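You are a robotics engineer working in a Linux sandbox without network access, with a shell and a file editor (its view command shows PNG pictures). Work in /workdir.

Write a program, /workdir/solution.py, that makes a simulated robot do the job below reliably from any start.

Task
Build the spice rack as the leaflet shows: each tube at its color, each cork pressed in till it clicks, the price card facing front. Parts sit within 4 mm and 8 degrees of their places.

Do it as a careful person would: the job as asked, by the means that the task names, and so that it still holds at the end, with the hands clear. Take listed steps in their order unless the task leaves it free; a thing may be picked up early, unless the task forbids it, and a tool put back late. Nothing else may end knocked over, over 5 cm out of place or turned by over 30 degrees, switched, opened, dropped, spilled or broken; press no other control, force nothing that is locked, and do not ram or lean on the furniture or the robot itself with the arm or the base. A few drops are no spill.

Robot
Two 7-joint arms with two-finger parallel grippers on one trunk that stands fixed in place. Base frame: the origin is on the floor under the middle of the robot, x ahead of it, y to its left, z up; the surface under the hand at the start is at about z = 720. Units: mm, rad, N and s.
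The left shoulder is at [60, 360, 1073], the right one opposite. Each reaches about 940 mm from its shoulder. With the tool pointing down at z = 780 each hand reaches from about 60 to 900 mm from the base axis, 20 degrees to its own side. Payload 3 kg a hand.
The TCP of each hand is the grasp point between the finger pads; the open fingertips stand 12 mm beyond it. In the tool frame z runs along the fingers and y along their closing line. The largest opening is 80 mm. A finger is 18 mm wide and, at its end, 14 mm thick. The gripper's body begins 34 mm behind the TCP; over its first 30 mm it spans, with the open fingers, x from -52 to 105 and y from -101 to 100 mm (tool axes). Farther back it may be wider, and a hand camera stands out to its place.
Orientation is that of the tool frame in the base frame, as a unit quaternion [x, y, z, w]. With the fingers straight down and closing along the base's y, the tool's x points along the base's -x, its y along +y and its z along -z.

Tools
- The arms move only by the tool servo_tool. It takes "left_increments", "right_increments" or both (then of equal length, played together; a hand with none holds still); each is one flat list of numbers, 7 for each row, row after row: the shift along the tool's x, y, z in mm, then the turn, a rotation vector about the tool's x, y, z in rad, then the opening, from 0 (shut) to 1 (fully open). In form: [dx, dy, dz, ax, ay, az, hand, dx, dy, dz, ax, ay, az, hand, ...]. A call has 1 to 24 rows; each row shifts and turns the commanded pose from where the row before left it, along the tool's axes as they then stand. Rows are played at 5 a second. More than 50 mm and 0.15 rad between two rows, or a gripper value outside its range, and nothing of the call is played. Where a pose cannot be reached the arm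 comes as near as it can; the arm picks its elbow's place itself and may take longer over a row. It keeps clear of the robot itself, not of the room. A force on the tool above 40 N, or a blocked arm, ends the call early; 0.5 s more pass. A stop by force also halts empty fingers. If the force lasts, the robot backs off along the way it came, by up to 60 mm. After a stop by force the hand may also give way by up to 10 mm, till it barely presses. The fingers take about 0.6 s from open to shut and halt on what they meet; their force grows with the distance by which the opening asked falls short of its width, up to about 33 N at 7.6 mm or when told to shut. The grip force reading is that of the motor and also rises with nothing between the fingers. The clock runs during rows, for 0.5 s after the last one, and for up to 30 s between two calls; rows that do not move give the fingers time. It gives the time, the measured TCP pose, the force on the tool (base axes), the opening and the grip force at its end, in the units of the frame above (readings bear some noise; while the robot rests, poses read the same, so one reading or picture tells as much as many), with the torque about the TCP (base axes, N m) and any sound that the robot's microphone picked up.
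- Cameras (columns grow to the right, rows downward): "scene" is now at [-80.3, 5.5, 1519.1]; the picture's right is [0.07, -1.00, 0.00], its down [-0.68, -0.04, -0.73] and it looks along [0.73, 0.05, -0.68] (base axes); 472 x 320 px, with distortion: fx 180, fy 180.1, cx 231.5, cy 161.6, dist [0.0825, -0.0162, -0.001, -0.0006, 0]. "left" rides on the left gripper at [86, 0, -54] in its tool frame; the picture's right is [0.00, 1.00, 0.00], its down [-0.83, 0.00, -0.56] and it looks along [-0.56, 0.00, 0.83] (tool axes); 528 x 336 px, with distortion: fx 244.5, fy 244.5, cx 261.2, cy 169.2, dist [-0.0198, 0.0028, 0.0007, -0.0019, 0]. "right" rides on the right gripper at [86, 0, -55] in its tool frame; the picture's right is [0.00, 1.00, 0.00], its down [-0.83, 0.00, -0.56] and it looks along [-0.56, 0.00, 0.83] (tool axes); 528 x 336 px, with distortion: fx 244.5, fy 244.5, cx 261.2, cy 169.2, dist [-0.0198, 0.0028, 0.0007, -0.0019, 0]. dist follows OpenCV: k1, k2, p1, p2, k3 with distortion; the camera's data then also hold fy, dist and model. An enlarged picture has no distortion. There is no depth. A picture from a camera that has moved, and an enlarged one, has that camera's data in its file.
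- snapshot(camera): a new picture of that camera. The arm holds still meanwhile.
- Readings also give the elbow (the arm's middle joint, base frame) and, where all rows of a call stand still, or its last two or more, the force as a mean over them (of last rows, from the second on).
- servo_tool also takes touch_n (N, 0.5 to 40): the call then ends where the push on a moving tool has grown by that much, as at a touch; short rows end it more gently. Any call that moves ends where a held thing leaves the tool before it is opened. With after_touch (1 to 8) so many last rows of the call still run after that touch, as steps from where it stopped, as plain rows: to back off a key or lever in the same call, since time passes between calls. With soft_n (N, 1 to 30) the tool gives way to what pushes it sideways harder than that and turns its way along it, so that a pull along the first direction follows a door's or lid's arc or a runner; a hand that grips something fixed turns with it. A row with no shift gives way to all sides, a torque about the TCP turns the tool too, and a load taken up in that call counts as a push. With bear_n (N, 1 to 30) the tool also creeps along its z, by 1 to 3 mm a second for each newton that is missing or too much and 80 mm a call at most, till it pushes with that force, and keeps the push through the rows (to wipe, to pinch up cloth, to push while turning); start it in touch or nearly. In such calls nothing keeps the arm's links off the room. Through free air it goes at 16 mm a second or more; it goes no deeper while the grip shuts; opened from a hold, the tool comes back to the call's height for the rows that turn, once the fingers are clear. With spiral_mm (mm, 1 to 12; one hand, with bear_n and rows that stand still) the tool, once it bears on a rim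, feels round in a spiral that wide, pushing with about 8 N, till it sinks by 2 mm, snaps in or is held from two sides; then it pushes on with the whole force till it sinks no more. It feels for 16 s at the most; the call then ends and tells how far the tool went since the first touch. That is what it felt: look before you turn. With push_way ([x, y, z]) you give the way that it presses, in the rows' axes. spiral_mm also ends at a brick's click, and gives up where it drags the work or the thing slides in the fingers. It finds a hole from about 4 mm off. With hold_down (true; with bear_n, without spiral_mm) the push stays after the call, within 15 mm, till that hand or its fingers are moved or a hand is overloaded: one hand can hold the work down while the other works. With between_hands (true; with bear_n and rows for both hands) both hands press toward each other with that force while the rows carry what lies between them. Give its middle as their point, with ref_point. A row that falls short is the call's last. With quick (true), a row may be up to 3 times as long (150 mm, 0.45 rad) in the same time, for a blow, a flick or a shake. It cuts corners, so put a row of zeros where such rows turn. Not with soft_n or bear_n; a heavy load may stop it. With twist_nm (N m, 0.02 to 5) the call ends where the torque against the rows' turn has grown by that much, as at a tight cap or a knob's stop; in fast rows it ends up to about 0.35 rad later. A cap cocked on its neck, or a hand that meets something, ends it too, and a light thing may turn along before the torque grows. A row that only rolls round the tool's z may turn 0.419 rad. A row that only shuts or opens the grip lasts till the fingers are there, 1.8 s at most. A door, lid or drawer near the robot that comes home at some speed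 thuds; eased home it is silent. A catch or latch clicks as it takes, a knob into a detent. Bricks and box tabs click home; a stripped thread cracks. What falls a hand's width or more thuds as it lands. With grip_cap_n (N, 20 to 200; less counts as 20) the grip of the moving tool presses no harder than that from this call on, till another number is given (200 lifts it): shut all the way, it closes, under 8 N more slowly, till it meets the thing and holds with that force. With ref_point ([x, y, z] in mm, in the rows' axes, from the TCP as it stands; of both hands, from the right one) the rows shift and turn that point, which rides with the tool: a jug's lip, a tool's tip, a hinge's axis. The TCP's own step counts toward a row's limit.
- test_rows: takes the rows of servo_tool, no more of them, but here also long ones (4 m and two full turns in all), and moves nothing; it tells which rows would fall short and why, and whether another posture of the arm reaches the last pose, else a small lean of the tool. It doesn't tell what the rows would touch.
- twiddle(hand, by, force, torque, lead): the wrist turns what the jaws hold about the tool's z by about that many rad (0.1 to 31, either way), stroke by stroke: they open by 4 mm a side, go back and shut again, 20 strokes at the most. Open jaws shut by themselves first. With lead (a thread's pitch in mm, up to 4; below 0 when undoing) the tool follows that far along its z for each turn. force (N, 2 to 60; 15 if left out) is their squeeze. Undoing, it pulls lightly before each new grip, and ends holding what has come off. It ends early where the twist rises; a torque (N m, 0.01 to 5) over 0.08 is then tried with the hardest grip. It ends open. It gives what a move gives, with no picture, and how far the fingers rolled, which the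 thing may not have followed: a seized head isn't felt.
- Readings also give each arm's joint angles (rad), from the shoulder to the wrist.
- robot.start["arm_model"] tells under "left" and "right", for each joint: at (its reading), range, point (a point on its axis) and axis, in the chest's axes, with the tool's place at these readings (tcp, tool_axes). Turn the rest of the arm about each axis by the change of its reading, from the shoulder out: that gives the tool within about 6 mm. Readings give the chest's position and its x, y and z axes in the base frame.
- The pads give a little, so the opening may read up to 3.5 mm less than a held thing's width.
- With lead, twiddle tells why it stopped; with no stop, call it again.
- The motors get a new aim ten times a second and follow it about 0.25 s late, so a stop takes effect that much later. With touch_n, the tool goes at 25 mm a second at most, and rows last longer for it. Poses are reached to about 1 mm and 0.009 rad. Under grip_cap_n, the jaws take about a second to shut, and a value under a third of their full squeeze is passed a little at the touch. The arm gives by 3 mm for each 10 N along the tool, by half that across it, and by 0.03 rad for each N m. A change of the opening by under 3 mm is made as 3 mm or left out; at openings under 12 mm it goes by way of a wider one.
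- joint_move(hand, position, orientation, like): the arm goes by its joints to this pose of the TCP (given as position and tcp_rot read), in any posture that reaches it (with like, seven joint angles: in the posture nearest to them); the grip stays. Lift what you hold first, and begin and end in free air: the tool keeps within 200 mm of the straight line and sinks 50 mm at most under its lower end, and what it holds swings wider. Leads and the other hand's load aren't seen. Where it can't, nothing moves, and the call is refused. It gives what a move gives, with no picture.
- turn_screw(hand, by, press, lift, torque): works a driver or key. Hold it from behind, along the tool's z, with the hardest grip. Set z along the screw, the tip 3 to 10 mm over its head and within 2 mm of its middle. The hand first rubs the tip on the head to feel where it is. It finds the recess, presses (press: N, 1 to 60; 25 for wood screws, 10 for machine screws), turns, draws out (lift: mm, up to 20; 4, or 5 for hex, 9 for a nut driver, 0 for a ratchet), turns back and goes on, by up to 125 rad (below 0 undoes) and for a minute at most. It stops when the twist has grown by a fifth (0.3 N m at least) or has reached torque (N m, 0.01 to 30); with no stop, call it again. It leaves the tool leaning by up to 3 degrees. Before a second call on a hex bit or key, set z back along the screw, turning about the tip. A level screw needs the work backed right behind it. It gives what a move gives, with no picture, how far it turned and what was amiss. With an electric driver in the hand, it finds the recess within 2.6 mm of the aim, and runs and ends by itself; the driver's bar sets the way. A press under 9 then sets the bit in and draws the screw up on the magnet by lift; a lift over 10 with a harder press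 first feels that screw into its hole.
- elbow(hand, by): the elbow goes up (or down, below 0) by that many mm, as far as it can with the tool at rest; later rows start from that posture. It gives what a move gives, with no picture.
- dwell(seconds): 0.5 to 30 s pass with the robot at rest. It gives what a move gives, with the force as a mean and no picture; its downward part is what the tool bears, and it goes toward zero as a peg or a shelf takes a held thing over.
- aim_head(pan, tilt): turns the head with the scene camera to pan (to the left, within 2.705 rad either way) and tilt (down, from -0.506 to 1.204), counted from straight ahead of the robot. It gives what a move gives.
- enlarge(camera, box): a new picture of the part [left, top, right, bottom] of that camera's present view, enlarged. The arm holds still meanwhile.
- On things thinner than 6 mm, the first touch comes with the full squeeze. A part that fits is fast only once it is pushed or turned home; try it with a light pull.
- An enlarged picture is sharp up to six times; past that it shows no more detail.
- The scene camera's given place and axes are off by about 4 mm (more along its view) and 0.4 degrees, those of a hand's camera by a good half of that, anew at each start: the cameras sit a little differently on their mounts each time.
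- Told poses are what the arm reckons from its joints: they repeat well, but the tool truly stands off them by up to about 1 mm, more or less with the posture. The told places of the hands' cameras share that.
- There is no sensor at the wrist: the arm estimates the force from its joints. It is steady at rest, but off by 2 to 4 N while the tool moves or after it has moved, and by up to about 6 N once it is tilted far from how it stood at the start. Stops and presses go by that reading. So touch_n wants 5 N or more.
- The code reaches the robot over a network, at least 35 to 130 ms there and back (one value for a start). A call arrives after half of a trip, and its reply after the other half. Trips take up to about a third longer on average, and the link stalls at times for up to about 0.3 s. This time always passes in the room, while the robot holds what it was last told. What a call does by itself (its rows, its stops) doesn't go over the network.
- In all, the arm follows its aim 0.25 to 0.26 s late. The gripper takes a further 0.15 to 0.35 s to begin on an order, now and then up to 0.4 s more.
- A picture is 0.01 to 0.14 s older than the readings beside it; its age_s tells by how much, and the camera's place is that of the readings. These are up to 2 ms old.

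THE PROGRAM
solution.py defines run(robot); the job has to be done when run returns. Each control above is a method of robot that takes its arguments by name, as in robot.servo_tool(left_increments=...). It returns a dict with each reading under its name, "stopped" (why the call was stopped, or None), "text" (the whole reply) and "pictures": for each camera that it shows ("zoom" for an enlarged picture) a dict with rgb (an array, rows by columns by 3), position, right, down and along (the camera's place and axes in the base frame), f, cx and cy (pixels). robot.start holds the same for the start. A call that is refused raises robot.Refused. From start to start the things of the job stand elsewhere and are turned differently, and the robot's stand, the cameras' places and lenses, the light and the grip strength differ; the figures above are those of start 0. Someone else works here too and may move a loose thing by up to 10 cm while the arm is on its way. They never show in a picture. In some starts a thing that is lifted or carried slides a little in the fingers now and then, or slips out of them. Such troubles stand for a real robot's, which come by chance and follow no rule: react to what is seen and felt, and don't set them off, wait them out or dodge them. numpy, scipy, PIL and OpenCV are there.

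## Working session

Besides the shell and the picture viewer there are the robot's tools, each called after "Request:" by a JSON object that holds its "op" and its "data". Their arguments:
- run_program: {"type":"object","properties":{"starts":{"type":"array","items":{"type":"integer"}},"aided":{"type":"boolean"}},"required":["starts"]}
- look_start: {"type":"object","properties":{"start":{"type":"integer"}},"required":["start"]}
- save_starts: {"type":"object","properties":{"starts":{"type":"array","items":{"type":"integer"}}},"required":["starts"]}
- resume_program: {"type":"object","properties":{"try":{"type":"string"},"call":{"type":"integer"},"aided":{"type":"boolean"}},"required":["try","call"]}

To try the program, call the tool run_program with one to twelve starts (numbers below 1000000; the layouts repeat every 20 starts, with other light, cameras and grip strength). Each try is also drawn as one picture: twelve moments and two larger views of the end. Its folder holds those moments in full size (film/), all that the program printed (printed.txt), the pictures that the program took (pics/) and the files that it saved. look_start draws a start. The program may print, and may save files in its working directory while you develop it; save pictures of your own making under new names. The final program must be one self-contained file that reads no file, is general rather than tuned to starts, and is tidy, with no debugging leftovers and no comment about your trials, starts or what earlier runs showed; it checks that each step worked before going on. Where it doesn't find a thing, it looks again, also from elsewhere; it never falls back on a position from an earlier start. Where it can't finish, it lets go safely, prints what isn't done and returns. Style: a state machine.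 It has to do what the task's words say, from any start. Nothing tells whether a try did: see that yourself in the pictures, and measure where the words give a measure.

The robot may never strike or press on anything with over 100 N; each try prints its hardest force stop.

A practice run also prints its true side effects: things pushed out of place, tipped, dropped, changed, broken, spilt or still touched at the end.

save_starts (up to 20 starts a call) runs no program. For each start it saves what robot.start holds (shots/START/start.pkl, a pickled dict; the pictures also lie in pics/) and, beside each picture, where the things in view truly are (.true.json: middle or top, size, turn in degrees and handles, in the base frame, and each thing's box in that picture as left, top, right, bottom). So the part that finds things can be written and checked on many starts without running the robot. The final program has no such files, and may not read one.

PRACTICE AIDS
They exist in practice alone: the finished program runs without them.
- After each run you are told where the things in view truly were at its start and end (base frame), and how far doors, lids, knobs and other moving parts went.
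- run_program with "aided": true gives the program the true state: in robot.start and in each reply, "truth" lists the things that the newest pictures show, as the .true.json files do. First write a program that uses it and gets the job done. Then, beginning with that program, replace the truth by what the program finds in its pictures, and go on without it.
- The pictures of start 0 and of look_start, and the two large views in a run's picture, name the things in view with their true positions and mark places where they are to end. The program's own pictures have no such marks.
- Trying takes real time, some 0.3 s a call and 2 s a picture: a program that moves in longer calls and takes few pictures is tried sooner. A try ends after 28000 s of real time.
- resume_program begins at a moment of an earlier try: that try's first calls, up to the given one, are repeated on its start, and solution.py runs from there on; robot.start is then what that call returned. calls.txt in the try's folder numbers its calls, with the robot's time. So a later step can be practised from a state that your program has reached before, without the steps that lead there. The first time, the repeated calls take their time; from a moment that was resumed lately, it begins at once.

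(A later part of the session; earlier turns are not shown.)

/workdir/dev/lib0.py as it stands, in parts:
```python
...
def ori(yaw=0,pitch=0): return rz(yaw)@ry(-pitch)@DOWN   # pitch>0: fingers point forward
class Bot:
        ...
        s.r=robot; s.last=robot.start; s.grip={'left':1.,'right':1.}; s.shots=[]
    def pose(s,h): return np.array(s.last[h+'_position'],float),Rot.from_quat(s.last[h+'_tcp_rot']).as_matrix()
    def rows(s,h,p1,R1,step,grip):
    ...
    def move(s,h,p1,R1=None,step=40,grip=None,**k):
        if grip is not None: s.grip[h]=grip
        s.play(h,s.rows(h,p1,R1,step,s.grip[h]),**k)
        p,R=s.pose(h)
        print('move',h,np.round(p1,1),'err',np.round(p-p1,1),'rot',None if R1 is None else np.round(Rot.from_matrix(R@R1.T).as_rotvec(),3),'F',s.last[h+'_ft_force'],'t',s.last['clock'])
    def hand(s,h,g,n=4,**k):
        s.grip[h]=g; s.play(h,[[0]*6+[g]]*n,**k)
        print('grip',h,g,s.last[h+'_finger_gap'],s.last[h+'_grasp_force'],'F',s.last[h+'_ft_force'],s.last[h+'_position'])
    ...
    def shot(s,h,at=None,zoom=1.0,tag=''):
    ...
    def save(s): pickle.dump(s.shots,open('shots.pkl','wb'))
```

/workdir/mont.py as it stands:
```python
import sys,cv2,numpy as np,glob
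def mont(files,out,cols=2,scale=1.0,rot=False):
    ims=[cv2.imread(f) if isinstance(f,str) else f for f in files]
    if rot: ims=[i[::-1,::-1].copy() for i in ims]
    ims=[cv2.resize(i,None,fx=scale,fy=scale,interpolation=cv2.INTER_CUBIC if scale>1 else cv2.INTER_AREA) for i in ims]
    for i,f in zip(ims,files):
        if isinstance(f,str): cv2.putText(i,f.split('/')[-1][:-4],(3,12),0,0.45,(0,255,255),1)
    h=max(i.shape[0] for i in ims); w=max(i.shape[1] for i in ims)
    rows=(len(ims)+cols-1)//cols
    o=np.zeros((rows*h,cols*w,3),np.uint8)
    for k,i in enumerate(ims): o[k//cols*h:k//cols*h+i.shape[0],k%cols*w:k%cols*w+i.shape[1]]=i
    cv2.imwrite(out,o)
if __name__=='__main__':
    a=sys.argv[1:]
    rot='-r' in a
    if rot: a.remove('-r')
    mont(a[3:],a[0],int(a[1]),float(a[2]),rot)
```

Request:
{"op": "run_program", "data": {"starts": [0]}}

```text
start 0: the program ran to its end; ended at 34 s after 36 calls; force stops 0; side effects: none; picture: runs/003_start0/film.png
truly, at the start (base frame, mm): dark rack end middle [672.0, 305.0, 767.0], turned -90.0 degrees; dark rack end middle [672.0, 375.0, 767.0], turned -90.0 degrees; holed rack rail middle [677.0, 70.0, 745.0], turned -90.0 degrees; yellow turmeric tube middle [857.0, 393.0, 779.0], turned -90.0 degrees; red paprika tube middle [767.0, 341.0, 779.0], turned -90.0 degrees; green matcha tube middle [857.0, 289.0, 779.0], turned -90.0 degrees; cream garlic tube middle [767.0, 445.0, 779.0], turned -90.0 degrees; brown cacao tube middle [767.0, 289.0, 779.0], turned -90.0 degrees; pink rock salt tube middle [857.0, 341.0, 779.0], turned -90.0 degrees; black nigella tube middle [767.0, 393.0, 779.0], turned -90.0 degrees; purple beet tube middle [857.0, 445.0, 779.0], turned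 -90.0 degrees; spice price card middle [667.0, -175.0, 754.0], turned -90.0 degrees; cork stopper middle [747.0, -155.0, 744.0], turned 90.0 degrees; cork stopper middle [747.0, -207.0, 744.0], turned 90.0 degrees; cork stopper middle [747.0, -259.0, 744.0], turned 90.0 degrees; cork stopper middle [747.0, -311.0, 744.0], turned 90.0 degrees
truly, at the end (base frame, mm): dark rack end middle [672.0, 305.0, 767.0], turned -90.0 degrees; dark rack end middle [672.0, 375.0, 767.0], turned -90.0 degrees; holed rack rail middle [677.0, 70.0, 745.0], turned -90.0 degrees; yellow turmeric tube middle [857.0, 393.0, 779.0], turned -90.0 degrees; red paprika tube middle [767.0, 341.0, 779.0], turned -90.0 degrees; green matcha tube middle [857.0, 289.0, 779.0], turned -90.0 degrees; cream garlic tube middle [767.0, 445.0, 779.0], turned -90.0 degrees; brown cacao tube middle [767.0, 289.0, 779.0], turned -90.0 degrees; pink rock salt tube middle [857.0, 341.0, 779.0], turned -90.0 degrees; black nigella tube middle [767.0, 393.0, 779.0], turned -90.0 degrees; purple beet tube middle [857.0, 445.0, 779.0], turned -90.0 degrees; spice price card middle [667.0, -175.0, 754.0], turned -90.0 degrees; cork stopper middle [747.0, -155.0, 744.0], turned 90.0 degrees; cork stopper middle [747.0, -207.0, 744.0], turned 90.0 degrees; cork stopper middle [747.0, -259.0, 744.0], turned 90.0 degrees; cork stopper middle [747.0, -311.0, 744.0], turned 90.0 degrees
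move left [ 480  450 1000] err [ 0.1 -0.3  0. ] rot [-0.002 -0.004  0.   ] F [2.4, 0.4, -0.8] t 1.4
move right [848.2  70.  992.7] err [ -98.7 -113.6   32.2] rot [ 0.    -0.236  0.   ] F [0.4, -0.9, 1.1] t 2.9
move right [848.5 -50.  922.7] err [-99.    6.  100.7] rot [ 0.    -0.236  0.   ] F [0.6, -1.7, 0.5] t 4.0
move right [848.5 190.  922.7] err [ -99.  -234.   100.7] rot [ 0.    -0.236  0.   ] F [0.5, -1.6, 0.5] t 4.9
move right [735.2  70.  996.7] err [  13.8 -113.1   26.2] rot [-0.002 -0.234 -0.002] F [-0.2, -1.4, 0.7] t 5.7
move right [735.5 -60.  926.7] err [ 9.1 12.2 74.6] rot [-0.004 -0.184  0.001] F [1.6, -0.1, 0.4] t 6.8
move right [667.5  70.  963. ] err [-0.3  0.1  0.9] rot [0.004 0.001 0.001] F [-0.6, 0.9, 0.2] t 9.5
move right [ 560 -175  900] err [-0.1 -0.5  0.1] rot [ 0.006 -0.001  0.003] F [-1.1, -0.2, -1.4] t 11.8
move right [ 533.  -175.   911.7] err [ 0.1  0.1 -0.7] rot [-0.006  0.002  0.   ] F [-1.6, -2.8, -2.1] t 13.2
move right [ 560 -175  950] err [0.  0.5 0.3] rot [ 0.004 -0.004  0.   ] F [-1.6, -1.8, 0.4] t 16.1
move right [ 838.5 -230.   927.7] err [-55.5  10.3   4.5] rot [-0.005 -0.075 -0.003] F [-0.7, -0.7, 1.1] t 18.4
move right [ 500 -300 1000] err [-0.7  0.6 -0.6] rot [0.002 0.002 0.002] F [0.4, 0.2, 0.2] t 21.4
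move left [538.  340.  923.7] err [-0.1 -0.1  0.3] rot [ 0.001 -0.003  0.003] F [2.8, -1.0, -0.6] t 23.4
move left [600 400 950] err [-0.1 -0.3 -0.1] rot [-0.004 -0.002 -0.004] F [1.2, -1.3, 0.6] t 25.4
move left [672 480 950] err [-0.4  0.1  0. ] rot [ 0.007  0.004 -0.   ] F [1.6, 0.4, -0.2] t 28.4
move left [672.  465.1 931. ] err [0.6 0.1 0.5] rot [-0.004 -0.005 -0.002] F [0.3, 0.8, -0.6] t 30.0
move left [672 480 950] err [-0.1  0.4 -0.1] rot [-0.001 -0.001  0.006] F [1.2, -0.5, -0.9] t 31.5
move left [ 858.3  367.  1017.7] err [-62.9  37.1 -24.2] rot [-0.097 -0.097 -0.519] F [0.7, 0.5, 1.2] t 34.0
```

```bash
cd /workdir; d=$(ls -d runs/* | tail -1); ls $d $d/pics | head -60 | tr '\n' ' '; python3 mont.py pics/m.png 3 1.2 $d/pics/*zoom.png -r
```

```text
runs/003_start0: calls.txt film film.png pics printed.txt shots.pkl solution.py  runs/003_start0/pics: 000_left.json 000_left.png 000_right.json 000_right.png 000_scene.json 000_scene.png 003_zoom.json 003_zoom.png 005_zoom.json 005_zoom.png 007_zoom.json 007_zoom.png 010_zoom.json 010_zoom.png 012_zoom.json 012_zoom.png 014_zoom.json 014_zoom.png 015_zoom.json 015_zoom.png 019_zoom.json 019_zoom.png 020_zoom.json 020_zoom.png 021_zoom.json 021_zoom.png 025_zoom.json 025_zoom.png 026_zoom.json 026_zoom.png 029_zoom.json 029_zoom.png 031_zoom.json 031_zoom.png 036_zoom.json 036_zoom.png 037_zoom.json 037_zoom.png 040_zoom.json 040_zoom.png 041_zoom.json 041_zoom.png 
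```

View /workdir/pics/m.png

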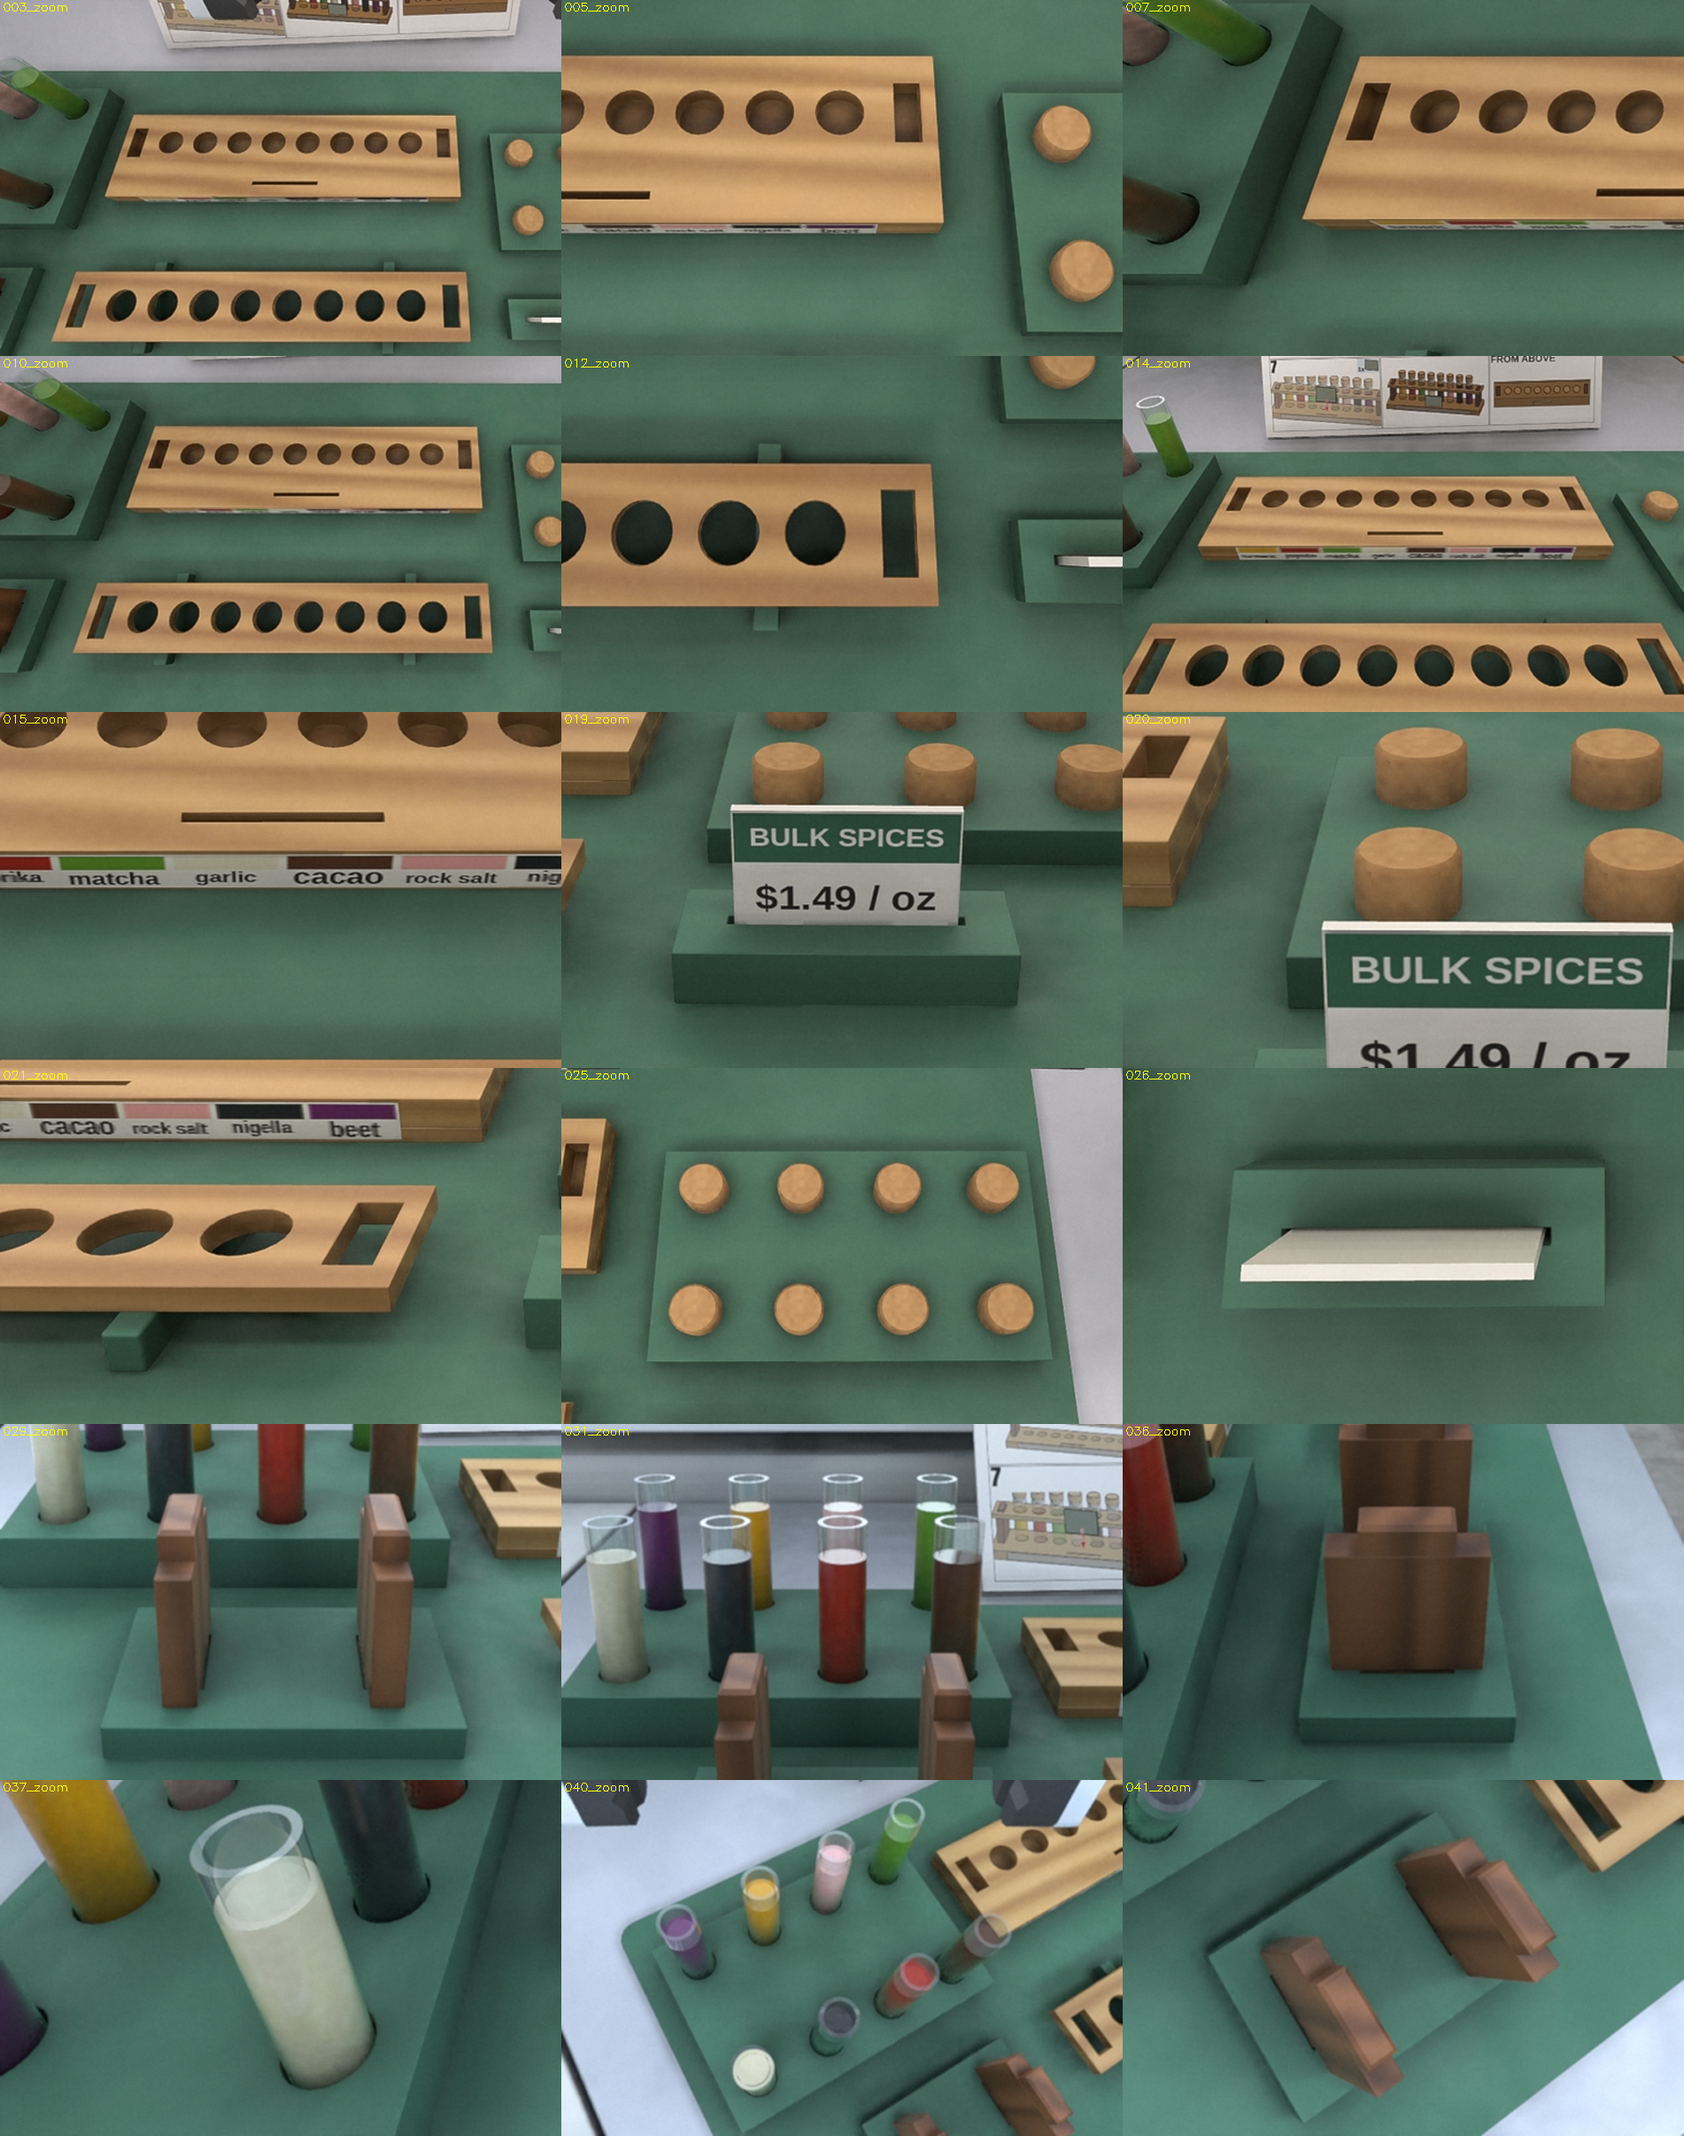

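```bash
cd /workdir; cat > dev/meas.py <<'E'
import numpy as np, cv2, pickle, sys
from scipy.spatial.transform import Rotation as Rot
from scipy.optimize import least_squares
from scipy.ndimage import map_coordinates
def camof(p,e):
    C=np.array([p['right'],p['down'],p['along']]).T
    C=Rot.from_matrix(C).as_matrix()
    return p['position']+C@e[:3], C@Rot.from_rotvec(e[3:6]/200).as_matrix()
def proj(p,e,X):
    c,C=camof(p,e); q=(X-c)@C
    return np.stack([p['cx']+p['f']*q[...,0]/q[...,2],p['cy']+p['f']*q[...,1]/q[...,2]],-1)
def seg(a,b,n=10):
    a=np.array(a,float);b=np.array(b,float);t=np.linspace(.12,.88,n)[:,None]
    return np.hstack([a+t*(b-a),np.tile((b-a)/np.linalg.norm(b-a),(n,1))])
def rect(x,y,z,dx,dy,n=8):
    c=[(x-dx/2,y-dy/2,z),(x+dx/2,y-dy/2,z),(x+dx/2,y+dy/2,z),(x-dx/2,y+dy/2,z)]
    return np.vstack([seg(c[i],c[(i+1)%4],n) for i in range(4)])
def circ(x,y,z,d,n=20):
    a=np.arange(n)*2*np.pi/n
    return np.stack([x+d/2*np.cos(a),y+d/2*np.sin(a),z+0*a,-np.sin(a),np.cos(a),0*a],1)
def edges(p,e,M,rng):
    uv=proj(p,e,M[:,:3]); t=proj(p,e,M[:,:3]+.1*M[:,3:])-uv; t/=np.linalg.norm(t,axis=1)[:,None]; n=np.stack([t[:,1],-t[:,0]],1)
    s=np.arange(-rng-1,rng+1.01,.5); im=p['img']; H,W=im.shape[:2]
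    q=uv[:,None]+s[None,:,None]*n[:,None]
    prof=np.stack([sum(map_coordinates(im[...,c],[q[...,1]+k*t[:,None,1],q[...,0]+k*t[:,None,0]],order=1) for k in(-1,0,1)) for c in range(3)],-1)/3
    g=np.linalg.norm(prof[:,2:]-prof[:,:-2],axis=2); s=s[1:-1]
    k=np.argmax(g[:,1:-1],1)+1; i=np.arange(len(k)); a,b,c=g[i,k-1],g[i,k],g[i,k+1]
    d=s[k]+.5*np.clip(.5*(a-c)/np.minimum(a-2*b+c,-1e-6),-1,1)
    ok=(b>8)&(uv[:,0]>rng+2)&(uv[:,0]<W-rng-3)&(uv[:,1]>rng+2)&(uv[:,1]<H-rng-3)
    return uv+d[:,None]*n,n,ok
def fit(S,model,P0,free,e0=None,rngs=(10,6,4,3,2),prior=.05):
    P=dict(P0); e=np.zeros(6) if e0 is None else e0
    for p in S: p['img']=cv2.GaussianBlur(p['rgb'].astype(np.float32),(0,0),.8)
    for rng in rngs:
        M=model(P); obs=[edges(p,e,M,rng) for p in S]
        def res(v):
            Q=dict(P,**dict(zip(free,v))); M=model(Q); ee=v[len(free):] if e0 is None else e0
            return np.concatenate([((proj(p,ee,M[ok,:3])-uv[ok])*n[ok]).sum(1) for p,(uv,n,ok) in zip(S,obs)]+[ee*prior])
        r=least_squares(res,np.r_[[P[k] for k in free],e if e0 is None else []],loss='cauchy',f_scale=rng/4)
        P.update(zip(free,r.x))
        if e0 is None: e=r.x[len(free):]
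    print({k:round(float(P[k]),2) for k in free},np.round(e,2),'med',np.median(abs(r.fun)))
    return P,e
def draw(p,e,M,k=2):
    im=cv2.resize(p['rgb'][...,::-1],None,fx=k,fy=k,interpolation=cv2.INTER_CUBIC)
    for u in proj(p,e,M[:,:3]):
        if abs(u).max()<3000: cv2.circle(im,tuple(np.round((u+.5)*k-.5).astype(int).tolist()),1,(255,0,255),-1)
    return im
def hit(p,e,uv,z,ax=2):
    c,C=camof(p,e); d=C@[(uv[0]-p['cx'])/p['f'],(uv[1]-p['cy'])/p['f'],1]; return c+d*(z-c[ax])/d[ax]
E
cat > dev/m1.py <<'E'
from meas import *
sys.path.insert(0,'/workdir'); from mont import mont
S=pickle.load(open('/workdir/runs/003_start0/shots.pkl','rb'))
def rail(P):
    M=[rect(677,70,749,52,332,16)]+[circ(677,70+(i-3.5)*P['pitch'],749,P['rd']) for i in range(8)]+[rect(677,70+s*P['sy'],749,P['rsl'],P['rsw'],5) for s in(-1,1)]
    return np.vstack(M)
def base(P):
    M=[rect(P['ox'],P['by'],P['bz'],P['bw'],P['bl'],16)]+[circ(P['bx'],P['by']+(i-3.5)*P['pitch'],P['bz'],P['bd']) for i in range(8)]+[rect(P['bx'],P['by']+s*P['sy'],P['bz'],P['bsl'],P['bsw'],5) for s in(-1,1)]+[rect(P['cx'],P['by'],P['bz'],P['cw'],P['cl'],5)]
    return np.vstack(M)
P=dict(pitch=34,rd=25,sy=150,rsl=34,rsw=14)
P,e=fit([S[i] for i in (0,3,4,5,9)],rail,P,list(P),rngs=(10,8,6,4,3,2))
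p=S[1]; k=528/569
for name,uv in dict(far=(946,57),near=(957,225),hole=(852,114),cs=(658,198),sl1=(906,85),sl2=(936,144)).items():
    print(name,hit(p,e,(527-(uv[0]-569)*k,335-uv[1]*k),741))
P.update(ox=800,by=70,bz=741,bw=84,bl=336,bx=817,bd=24,bsl=34,bsw=14,cx=772,cw=4.5,cl=62)
pickle.dump((P,e),open('m1.pkl','wb'))
mont([draw(S[i],e,np.vstack([rail(P),base(P)]),1) for i in (0,1,5,6)],'/workdir/pics/m.png',2,1.3)
E
cd dev; python3 m1.py
```

```text
{'pitch': 33.96, 'rd': 23.66, 'sy': 151.83, 'rsl': 31.73, 'rsw': 13.42} [ 1.55 -1.36 -1.42 -1.5  -0.15 -0.37] med 0.22290126629855234
far [858.61979587 -96.93873549 741.        ]
near [771.48548262 -96.7996709  741.        ]
hole [826.95952094 -49.17251597 741.        ]
cs [784.15887567  41.06987591 741.        ]
sl1 [842.78664785 -76.1136357  741.        ]
sl2 [811.27201794 -89.33709246 741.        ]
```

View /workdir/pics/m.png

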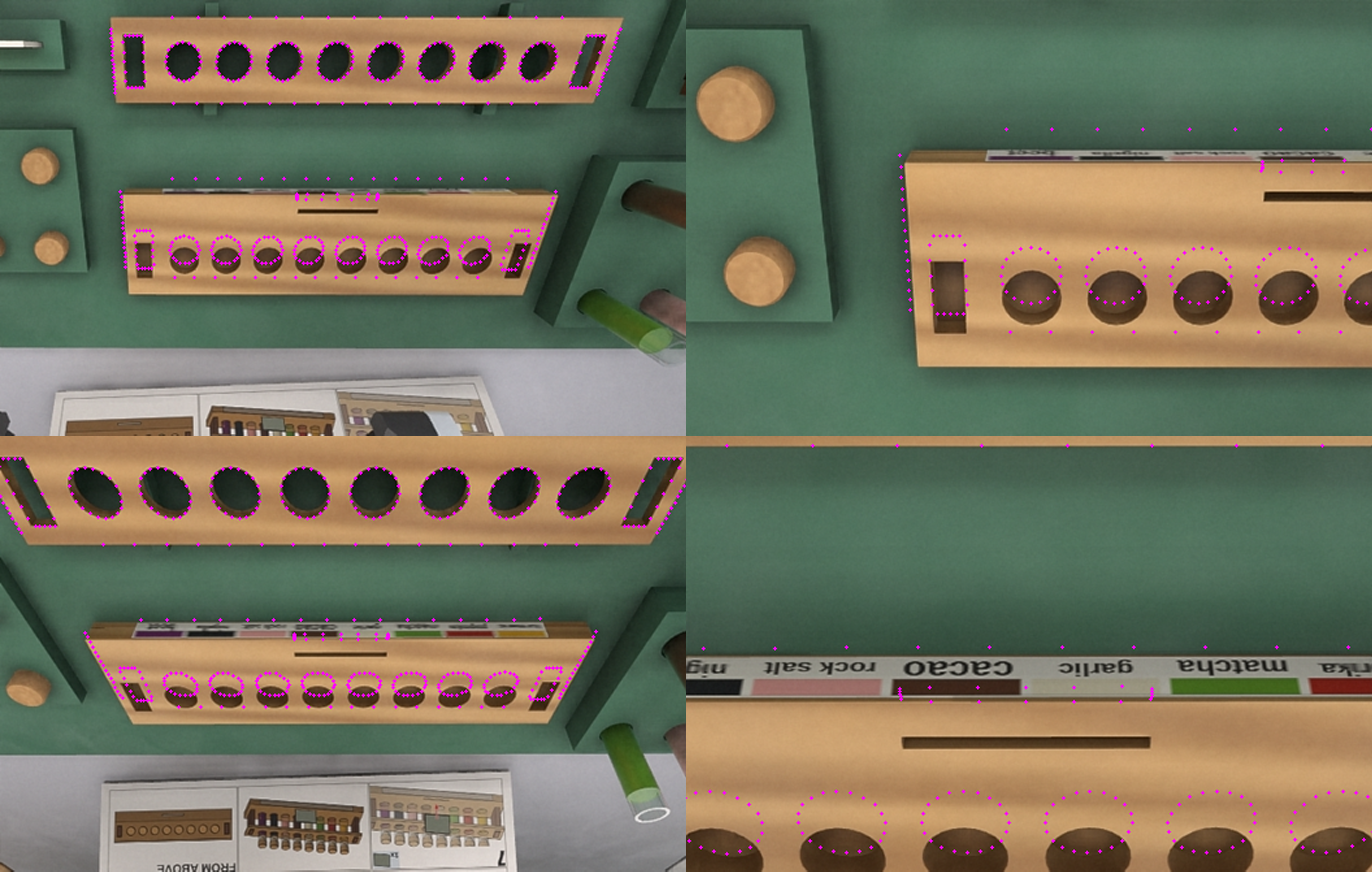

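```bash
cd /workdir/dev; cat > m2.py <<'E'
from meas import *
sys.path.insert(0,'/workdir'); from mont import mont
S=pickle.load(open('/workdir/runs/003_start0/shots.pkl','rb'))
exec(open('m1.py').read().split("P=dict(pitch")[0].split("rb'))")[1])
P,e=pickle.load(open('m1.pkl','rb'))
P.update(ox=815,by=70,bz=741,bw=87,bl=333,bx=827,bd=24,bsl=32,bsw=13.5,cx=784,cw=4.5,cl=62)
P,e=fit([S[i] for i in (0,1,2,3,4,5,6,9)],lambda P:np.vstack([rail(P),base(P)]),P,list(P),rngs=(5,4,3,2))
def corks(P):
    return np.vstack([circ(x,y,P['kz'],P['kd']) for x in(747,812) for y in (-155,-207,-259,-311)])
k=528/569
def pk(i,uv,z,ax=2,e=e):
    return np.round(hit(S[i],e,(527-(uv[0]%569.3)*k,335-(uv[1]%361)*k),z,ax),1)
print('base front bottom',pk(6,(280,905),771.5,0),pk(6,(280,864),771.5,0),'swatch',pk(6,(60,869),771.5,0),pk(6,(167,881),771.5,0),pk(6,(167,899),771.5,0))
print('card',pk(7,(742,823),665.5,0),pk(7,(977,823),665.5,0),pk(7,(745,937),665.5,0),pk(7,(745,875),665.5,0))
print('card stand',pk(7,(682,968),741),pk(7,(1034,968),741),pk(7,(699,904),741),pk(7,(684,1018),725),pk(7,(738,935),741),pk(7,(979,935),741))
print('cork',pk(8,(1375,865),747,0),pk(8,(1482,865),747,0),pk(8,(1377,915),747,0),pk(8,(1428,858),747,0))
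print('cork tray',pk(10,(657,1380),742),pk(10,(1066,1378),742),pk(10,(676,1168),742),pk(10,(1041,1167),742))
print('rail support',pk(4,(765,638),741),pk(4,(789,638),741),pk(4,(770,451),741))
el=np.zeros(6)
print('end',[pk(14,u,381,1,el) for u in [(1343,1578),(1511,1578),(1351,1692),(1504,1692),(1378,1549),(1477,1549)]])
print('end holder',[pk(14,u,741,2,el) for u in [(1317,1742),(1537,1742)]],[pk(12,u,741,2,el) for u in [(103,1753),(473,1753),(140,1630)]])
print('tube',[pk(13,u,767,0,el) for u in [(830,1544),(880,1544),(836,1544),(874,1544),(855,1577),(855,1697),(830,1697),(880,1697)]])
print('tube block',[pk(13,u,755,2,el) for u in [(600,1721),(1024,1722)]])
mont([draw(S[i],e,np.vstack([rail(P),base(P)]),1) for i in (1,6)],'/workdir/pics/m.png',2,1.3)
E
python3 m2.py
```

```text
{'pitch': 33.93, 'rd': 23.65, 'sy': 151.73, 'rsl': 31.74, 'rsw': 13.41, 'ox': 811.53, 'by': 70.0, 'bz': 747.68, 'bw': 85.97, 'bl': 331.28, 'bx': 823.54, 'bd': 23.37, 'bsl': 31.2, 'bsw': 12.98, 'cx': 781.59, 'cw': 3.81, 'cl': 61.92} [ 1.56 -1.18 -1.18 -1.32 -0.16 -0.32] med 0.1731534577306559
base front bottom [771.5  72.  725.2] [771.5  71.9 743.9] swatch [771.5 137.2 741.9] [771.5 105.8 736.4] [771.5 106.3 728.1]
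card [ 665.5 -145.1  779. ] [ 665.5 -204.7  779.4] [ 665.5 -144.9  745.1] [ 665.5 -145.5  763.9]
card stand [ 657.4 -129.3  741. ] [ 658.3 -220.6  741. ] [ 687.7 -129.4  741. ] [ 657.8 -128.9  725. ] [ 672.4 -142.2  741. ] [ 673.1 -207.9  741. ]
cork [ 747.  -143.9  755.2] [ 747.  -167.7  755.4] [ 747.  -144.1  742.8] [ 747.  -155.7  757. ]
cork tray [ 722.5 -130.7  742. ] [ 722.7 -333.6  742. ] [ 836.5 -130.3  742. ] [ 836.9 -334.7  742. ]
rail support [643.1 -25.3 741. ] [643.2 -34.4 741. ] [711.8 -25.2 741. ]
end [array([694.9, 381. , 793. ]), array([644.4, 381. , 792.7]), array([694.9, 381. , 744.4]), array([644. , 381. , 744.1]), array([684. , 381. , 803.9]), array([654.9, 381. , 803.7])]
end holder [array([704.5, 398.3, 741. ]), array([635.1, 398.7, 741. ])] [array([637.5, 397. , 741. ]), array([637.6, 277.6, 741. ]), array([708.2, 397.4, 741. ])]
tube [array([767. , 348.8, 828.6]), array([767. , 327. , 828.6]), array([767. , 346.2, 828.6]), array([767. , 329.6, 828.6]), array([767. , 337.9, 813.4]), array([767. , 338. , 754.2]), array([767. , 349.7, 754.2]), array([767. , 326.2, 754.2])]
tube block [array([742. , 450.3, 755. ]), array([740.9, 263.8, 755. ])]
```

```bash
cd /workdir/dev; cat > reach.py <<'E'
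import numpy as np
from lib0 import *
def margin(h,p,yaw,pitch):
    z=ori(yaw,pitch)[:,2]; v=np.array(p,float)-207*z-[60,360 if h=='L' else -360,1073]
    a=v@z; r=np.linalg.norm(v-a*z)
    return 719.4-np.hypot(a,r-88)
def row(name,h,p,yaw):
    if yaw is None: yaw=np.degrees(np.arctan2(p[1]-(360 if h=='L' else -360),p[0]-60))
    print(f'{name:14s}{h} {str(p):18s} yaw {yaw:5.0f}',' '.join(f'{margin(h,p,yaw,t):5.0f}' for t in (0,10,20,25,30,35,40,45,50,60)))
if __name__=='__main__':
    print(' '*44,(0,10,20,25,30,35,40,45,50,60))
    row('end R','L',(824,-82,790),0);row('end R hi','L',(824,-82,820),0);row('end L','L',(824,222,790),0)
    for y in (70,90,104): row('rail','L',(824,y,805),-90)
    row('tube pick','L',(857,445,820),None);row('tube pick hi','L',(857,445,930),None)
    for y in (189,87,-49):
        for yaw in (-45,-60,-90): row('tube','L',(824,y,828),yaw)
    row('tube hi','L',(824,-49,930),-45)
    for y in (-49,19,53,87,121,155): row('cork','R',(824,y,848),45)
    row('cork pick','L',(747,-155,757),None);row('cork pick','L',(747,-207,757),None);row('cork pick','R',(812,-155,757),None)
    row('card','R',(782,70,775),0);row('card','L',(782,70,775),0);row('card pick','L',(667,-175,770),0)
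E
python3 reach.py
```

```text
                                             (0, 10, 20, 25, 30, 35, 40, 45, 50, 60)
end R         L (824, -82, 790)    yaw     0   -79   -51   -27   -17    -9    -1     4     9    12    15
end R hi      L (824, -82, 820)    yaw     0   -77   -48   -23   -13    -4     4    11    16    19    23
end L         L (824, 222, 790)    yaw     0    27    58    84    95   104   110   115   117   118   114
rail          L (824, 70, 805)     yaw   -90   -12    -1     8    11    14    16    17    18    18    16
rail          L (824, 90, 805)     yaw   -90    -5     5    13    16    18    20    21    22    21    19
rail          L (824, 104, 805)    yaw   -90    -1     9    16    19    21    23    24    24    23    20
tube pick     L (857, 445, 820)    yaw     6     4    37    65    77    87    94   100   103   104    99
tube pick hi  L (857, 445, 930)    yaw     6     3    39    71    85    98   108   117   124   128   130
tube          L (824, 189, 828)    yaw   -45    23    52    75    86    94   102   108   113   116   120
tube          L (824, 189, 828)    yaw   -60    23    46    65    73    80    86    91    96    99   102
tube          L (824, 189, 828)    yaw   -90    23    30    35    36    37    37    37    36    35    30
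tube          L (824, 87, 828)     yaw   -45    -5    25    51    62    71    79    85    90    93    96
tube          L (824, 87, 828)     yaw   -60    -5    20    42    51    60    67    72    77    81    85
tube          L (824, 87, 828)     yaw   -90    -5     6    14    18    20    22    24    25    25    23
tube          L (824, -49, 828)    yaw   -45   -60   -28    -1    11    21    29    35    40    43    44
tube          L (824, -49, 828)    yaw   -60   -60   -32    -7     3    12    20    26    31    35    40
tube          L (824, -49, 828)    yaw   -90   -60   -45   -32   -26   -21   -17   -14   -11   -10    -8
tube hi       L (824, -49, 930)    yaw   -45   -62   -28     3    17    29    39    48    55    60    66
cork          R (824, -49, 848)    yaw    45   -18    14    40    52    62    70    77    82    86    89
cork          R (824, 19, 848)     yaw    45   -46   -14    14    26    36    45    52    57    60    62
cork          R (824, 53, 848)     yaw    45   -61   -29    -1    11    22    30    37    42    45    47
cork          R (824, 87, 848)     yaw    45   -78   -45   -17    -5     6    14    21    26    30    31
cork          R (824, 121, 848)    yaw    45   -96   -62   -34   -22   -11    -2     5    10    13    13
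cork          R (824, 155, 848)    yaw    45  -114   -81   -52   -40   -29   -20   -13    -8    -5    -5
cork pick     L (747, -155, 757)   yaw   -37   -59   -28    -2     8    17    23    27    29    29    22
cork pick     L (747, -207, 757)   yaw   -40   -91   -59   -33   -23   -14    -8    -3    -1    -1    -8
cork pick     R (812, -155, 757)   yaw    15    19    50    75    85    93    99   102   103   102    93
card          R (782, 70, 775)     yaw     0   -38   -11    12    21    29    36    41    45    48    51
card          L (782, 70, 775)     yaw     0    23    53    77    87    95   101   106   109   111   111
card pick     L (667, -175, 770)   yaw     0    -8    16    35    43    50    56    61    64    67    70
```

```bash
cd /workdir; cat > dev/e2.py <<'E'
def run(robot):
    b=Bot(robot)
    R='right';L='left'
    b.move(R,[560,-200,950],ori())
    b.move(L,[600,150,950],ori())
    b.shot(L,(600,150,950),1.8)
    b.move(R,[600,-100,900],ori(90,50))
    b.shot(R,(590,150,990),1.5)
    b.shot(R,(950,100,830),1.5)
    b.hand(L,0.3); b.shot(L,(600,150,950),3)
    b.move(L,[600,150,950],ori(-90))
    b.shot(R,(600,150,990),1.3); b.shot(R,(600,150,960),4)
    b.hand(L,0.0,6); b.shot(L,(600,150,950),3);b.shot(R,(600,150,960),4)
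    b.hand(L,1,6)
    b.move(L,[600,150,950],ori(-135))
    b.shot(R,(600,150,960),3)
    b.move(L,[600,150,950],ori(-179)); print(b.last['text'])
    b.shot(R,(600,150,960),4)
    b.save()
E
cat dev/lib0.py dev/e2.py > solution.py; cat > dev/leaf.py <<'E'
import numpy as np,cv2,pickle,sys
sys.path.insert(0,'/workdir'); from mont import mont
ims=[]
for s in range(20):
    p=pickle.load(open(f'/workdir/shots/{s}/start.pkl','rb'))['pictures']['right']
    X,Y=np.meshgrid(np.arange(1050,850,-1.),np.arange(300,-200,-1.),indexing='ij')
    P=np.stack([X,Y,0*X+722],-1)-p['position']; C=np.array([p['right'],p['down'],p['along']])
    uv=cv2.projectPoints((P@C.T).reshape(-1,3),np.zeros(3),np.zeros(3),np.array([[p['f'],0,p['cx']],[0,p['fy'],p['cy']],[0,0,1]]),p['dist'])[0].reshape(*X.shape,2).astype(np.float32)
    im=cv2.remap(p['rgb'][...,::-1].copy(),uv[...,0],uv[...,1],1)
    for x in (900,950,1000): cv2.line(im,(0,1050-x),(500,1050-x),(0,0,255),1)
    ims.append(im)
mont(ims,'/workdir/pics/m2.png',4,.7)
E
python3 dev/leaf.py
```

```text
(no output)
```

Request:
{"op": "run_program", "data": {"starts": [0]}}

```text
start 0: the program ran to its end; ended at 21 s after 19 calls; force stops 0; side effects: none; picture: runs/004_start0/film.png
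truly, at the start (base frame, mm): dark rack end middle [672.0, 305.0, 767.0], turned -90.0 degrees; dark rack end middle [672.0, 375.0, 767.0], turned -90.0 degrees; holed rack rail middle [677.0, 70.0, 745.0], turned -90.0 degrees; yellow turmeric tube middle [857.0, 393.0, 779.0], turned -90.0 degrees; red paprika tube middle [767.0, 341.0, 779.0], turned -90.0 degrees; green matcha tube middle [857.0, 289.0, 779.0], turned -90.0 degrees; cream garlic tube middle [767.0, 445.0, 779.0], turned -90.0 degrees; brown cacao tube middle [767.0, 289.0, 779.0], turned -90.0 degrees; pink rock salt tube middle [857.0, 341.0, 779.0], turned -90.0 degrees; black nigella tube middle [767.0, 393.0, 779.0], turned -90.0 degrees; purple beet tube middle [857.0, 445.0, 779.0], turned -90.0 degrees; spice price card middle [667.0, -175.0, 754.0], turned -90.0 degrees; cork stopper middle [747.0, -155.0, 744.0], turned 90.0 degrees; cork stopper middle [747.0, -207.0, 744.0], turned 90.0 degrees; cork stopper middle [747.0, -259.0, 744.0], turned 90.0 degrees; cork stopper middle [747.0, -311.0, 744.0], turned 90.0 degrees
truly, at the end (base frame, mm): dark rack end middle [672.0, 305.0, 767.0], turned -90.0 degrees; dark rack end middle [672.0, 375.0, 767.0], turned -90.0 degrees; holed rack rail middle [677.0, 70.0, 745.0], turned -90.0 degrees; yellow turmeric tube middle [857.0, 393.0, 779.0], turned -90.0 degrees; red paprika tube middle [767.0, 341.0, 779.0], turned -90.0 degrees; green matcha tube middle [857.0, 289.0, 779.0], turned -90.0 degrees; cream garlic tube middle [767.0, 445.0, 779.0], turned -90.0 degrees; brown cacao tube middle [767.0, 289.0, 779.0], turned -90.0 degrees; pink rock salt tube middle [857.0, 341.0, 779.0], turned -90.0 degrees; black nigella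 tube middle [767.0, 393.0, 779.0], turned -90.0 degrees; purple beet tube middle [857.0, 445.0, 779.0], turned -90.0 degrees; green prep board middle [757.0, 70.0, 737.0], turned -90.0 degrees; spice rack base middle [812.0, 70.0, 738.0], turned -90.0 degrees; black sign middle [616.0, -515.0, 762.0], turned -90.0 degrees; sign foot middle [617.0, -515.0, 731.0], turned -90.0 degrees
move right [ 560 -200  950] err [-0.1 -0.2  0.2] rot [ 0.002 -0.002 -0.002] F [-0.7, 0.7, 1.0] t 1.6
move left [600 150 950] err [-0.2  0.2  0.4] rot [0.004 0.    0.002] F [1.3, 1.2, 0.4] t 3.4
move right [ 600 -100  900] err [-0.5 -0.4  0.5] rot [ 0.001 -0.     0.008] F [2.2, 0.5, 1.0] t 6.6
grip left 0.3 24.0 0.1 F [2.1, 1.2, 0.5] [600.0, 150.3, 950.4]
move left [600 150 950] err [0.  0.5 0.3] rot [ 0.003  0.    -0.006] F [1.4, -0.8, -0.7] t 11.8
grip left 0.0 0.0 25.0 F [1.1, -0.6, -0.5] [600.0, 150.6, 950.2]
grip left 1 80.0 0.0 F [1.1, -0.7, -0.6] [600.0, 150.6, 950.2]
move left [600 150 950] err [ 0.1 -0.1  0.5] rot [-0.002 -0.001 -0.001] F [0.4, -1.4, -0.2] t 18.7
move left [600 150 950] err [ 0.1 -0.6  0.1] rot [ 0.    -0.002 -0.001] F [1.0, -1.4, 0.3] t 20.9
clock: 20.9
left_position: [600.1, 149.4, 950.1]
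left_tcp_rot: [1.0, 0.008, 0.001, 0.0]
left_ft_force: [1.0, -1.4, 0.3]
left_ft_torque: [0.1, 0.18, 0.1]
left_finger_gap: 80.0
left_grasp_force: 0.1
left_joint angles: [-0.134, 0.276, 0.522, 2.084, -0.187, 0.824, -2.625]
left_elbow: [219.0, 339.9, 1358.2]
right_position: [600.1, -100.2, 900.2]
right_tcp_rot: [0.641, -0.64, -0.301, -0.298]
right_ft_force: [2.5, 0.7, 0.6]
right_ft_torque: [0.01, -0.06, 0.17]
right_finger_gap: 80.0
right_grasp_force: 0.0
right_joint angles: [-0.141, 0.428, 0.457, 2.117, 1.129, 0.738, -2.227]
right_elbow: [260.9, -351.8, 1330.0]
left joints allow a turn about the tool's z of: [1.571, -4.887]
chest position: [0.1, 0.0, 1072.9]
chest axes: [[1.0, 0.0, 0.0], [0.0, 1.0, 0.0], [0.0, 0.0, 1.0]]
head pan, tilt: [0.066, 0.749]
```

```bash
cd /workdir; d=$(ls -d runs/* | tail -1); python3 mont.py pics/m.png 3 1.0 $d/pics/*zoom.png -r
```

```text
(no output)
```

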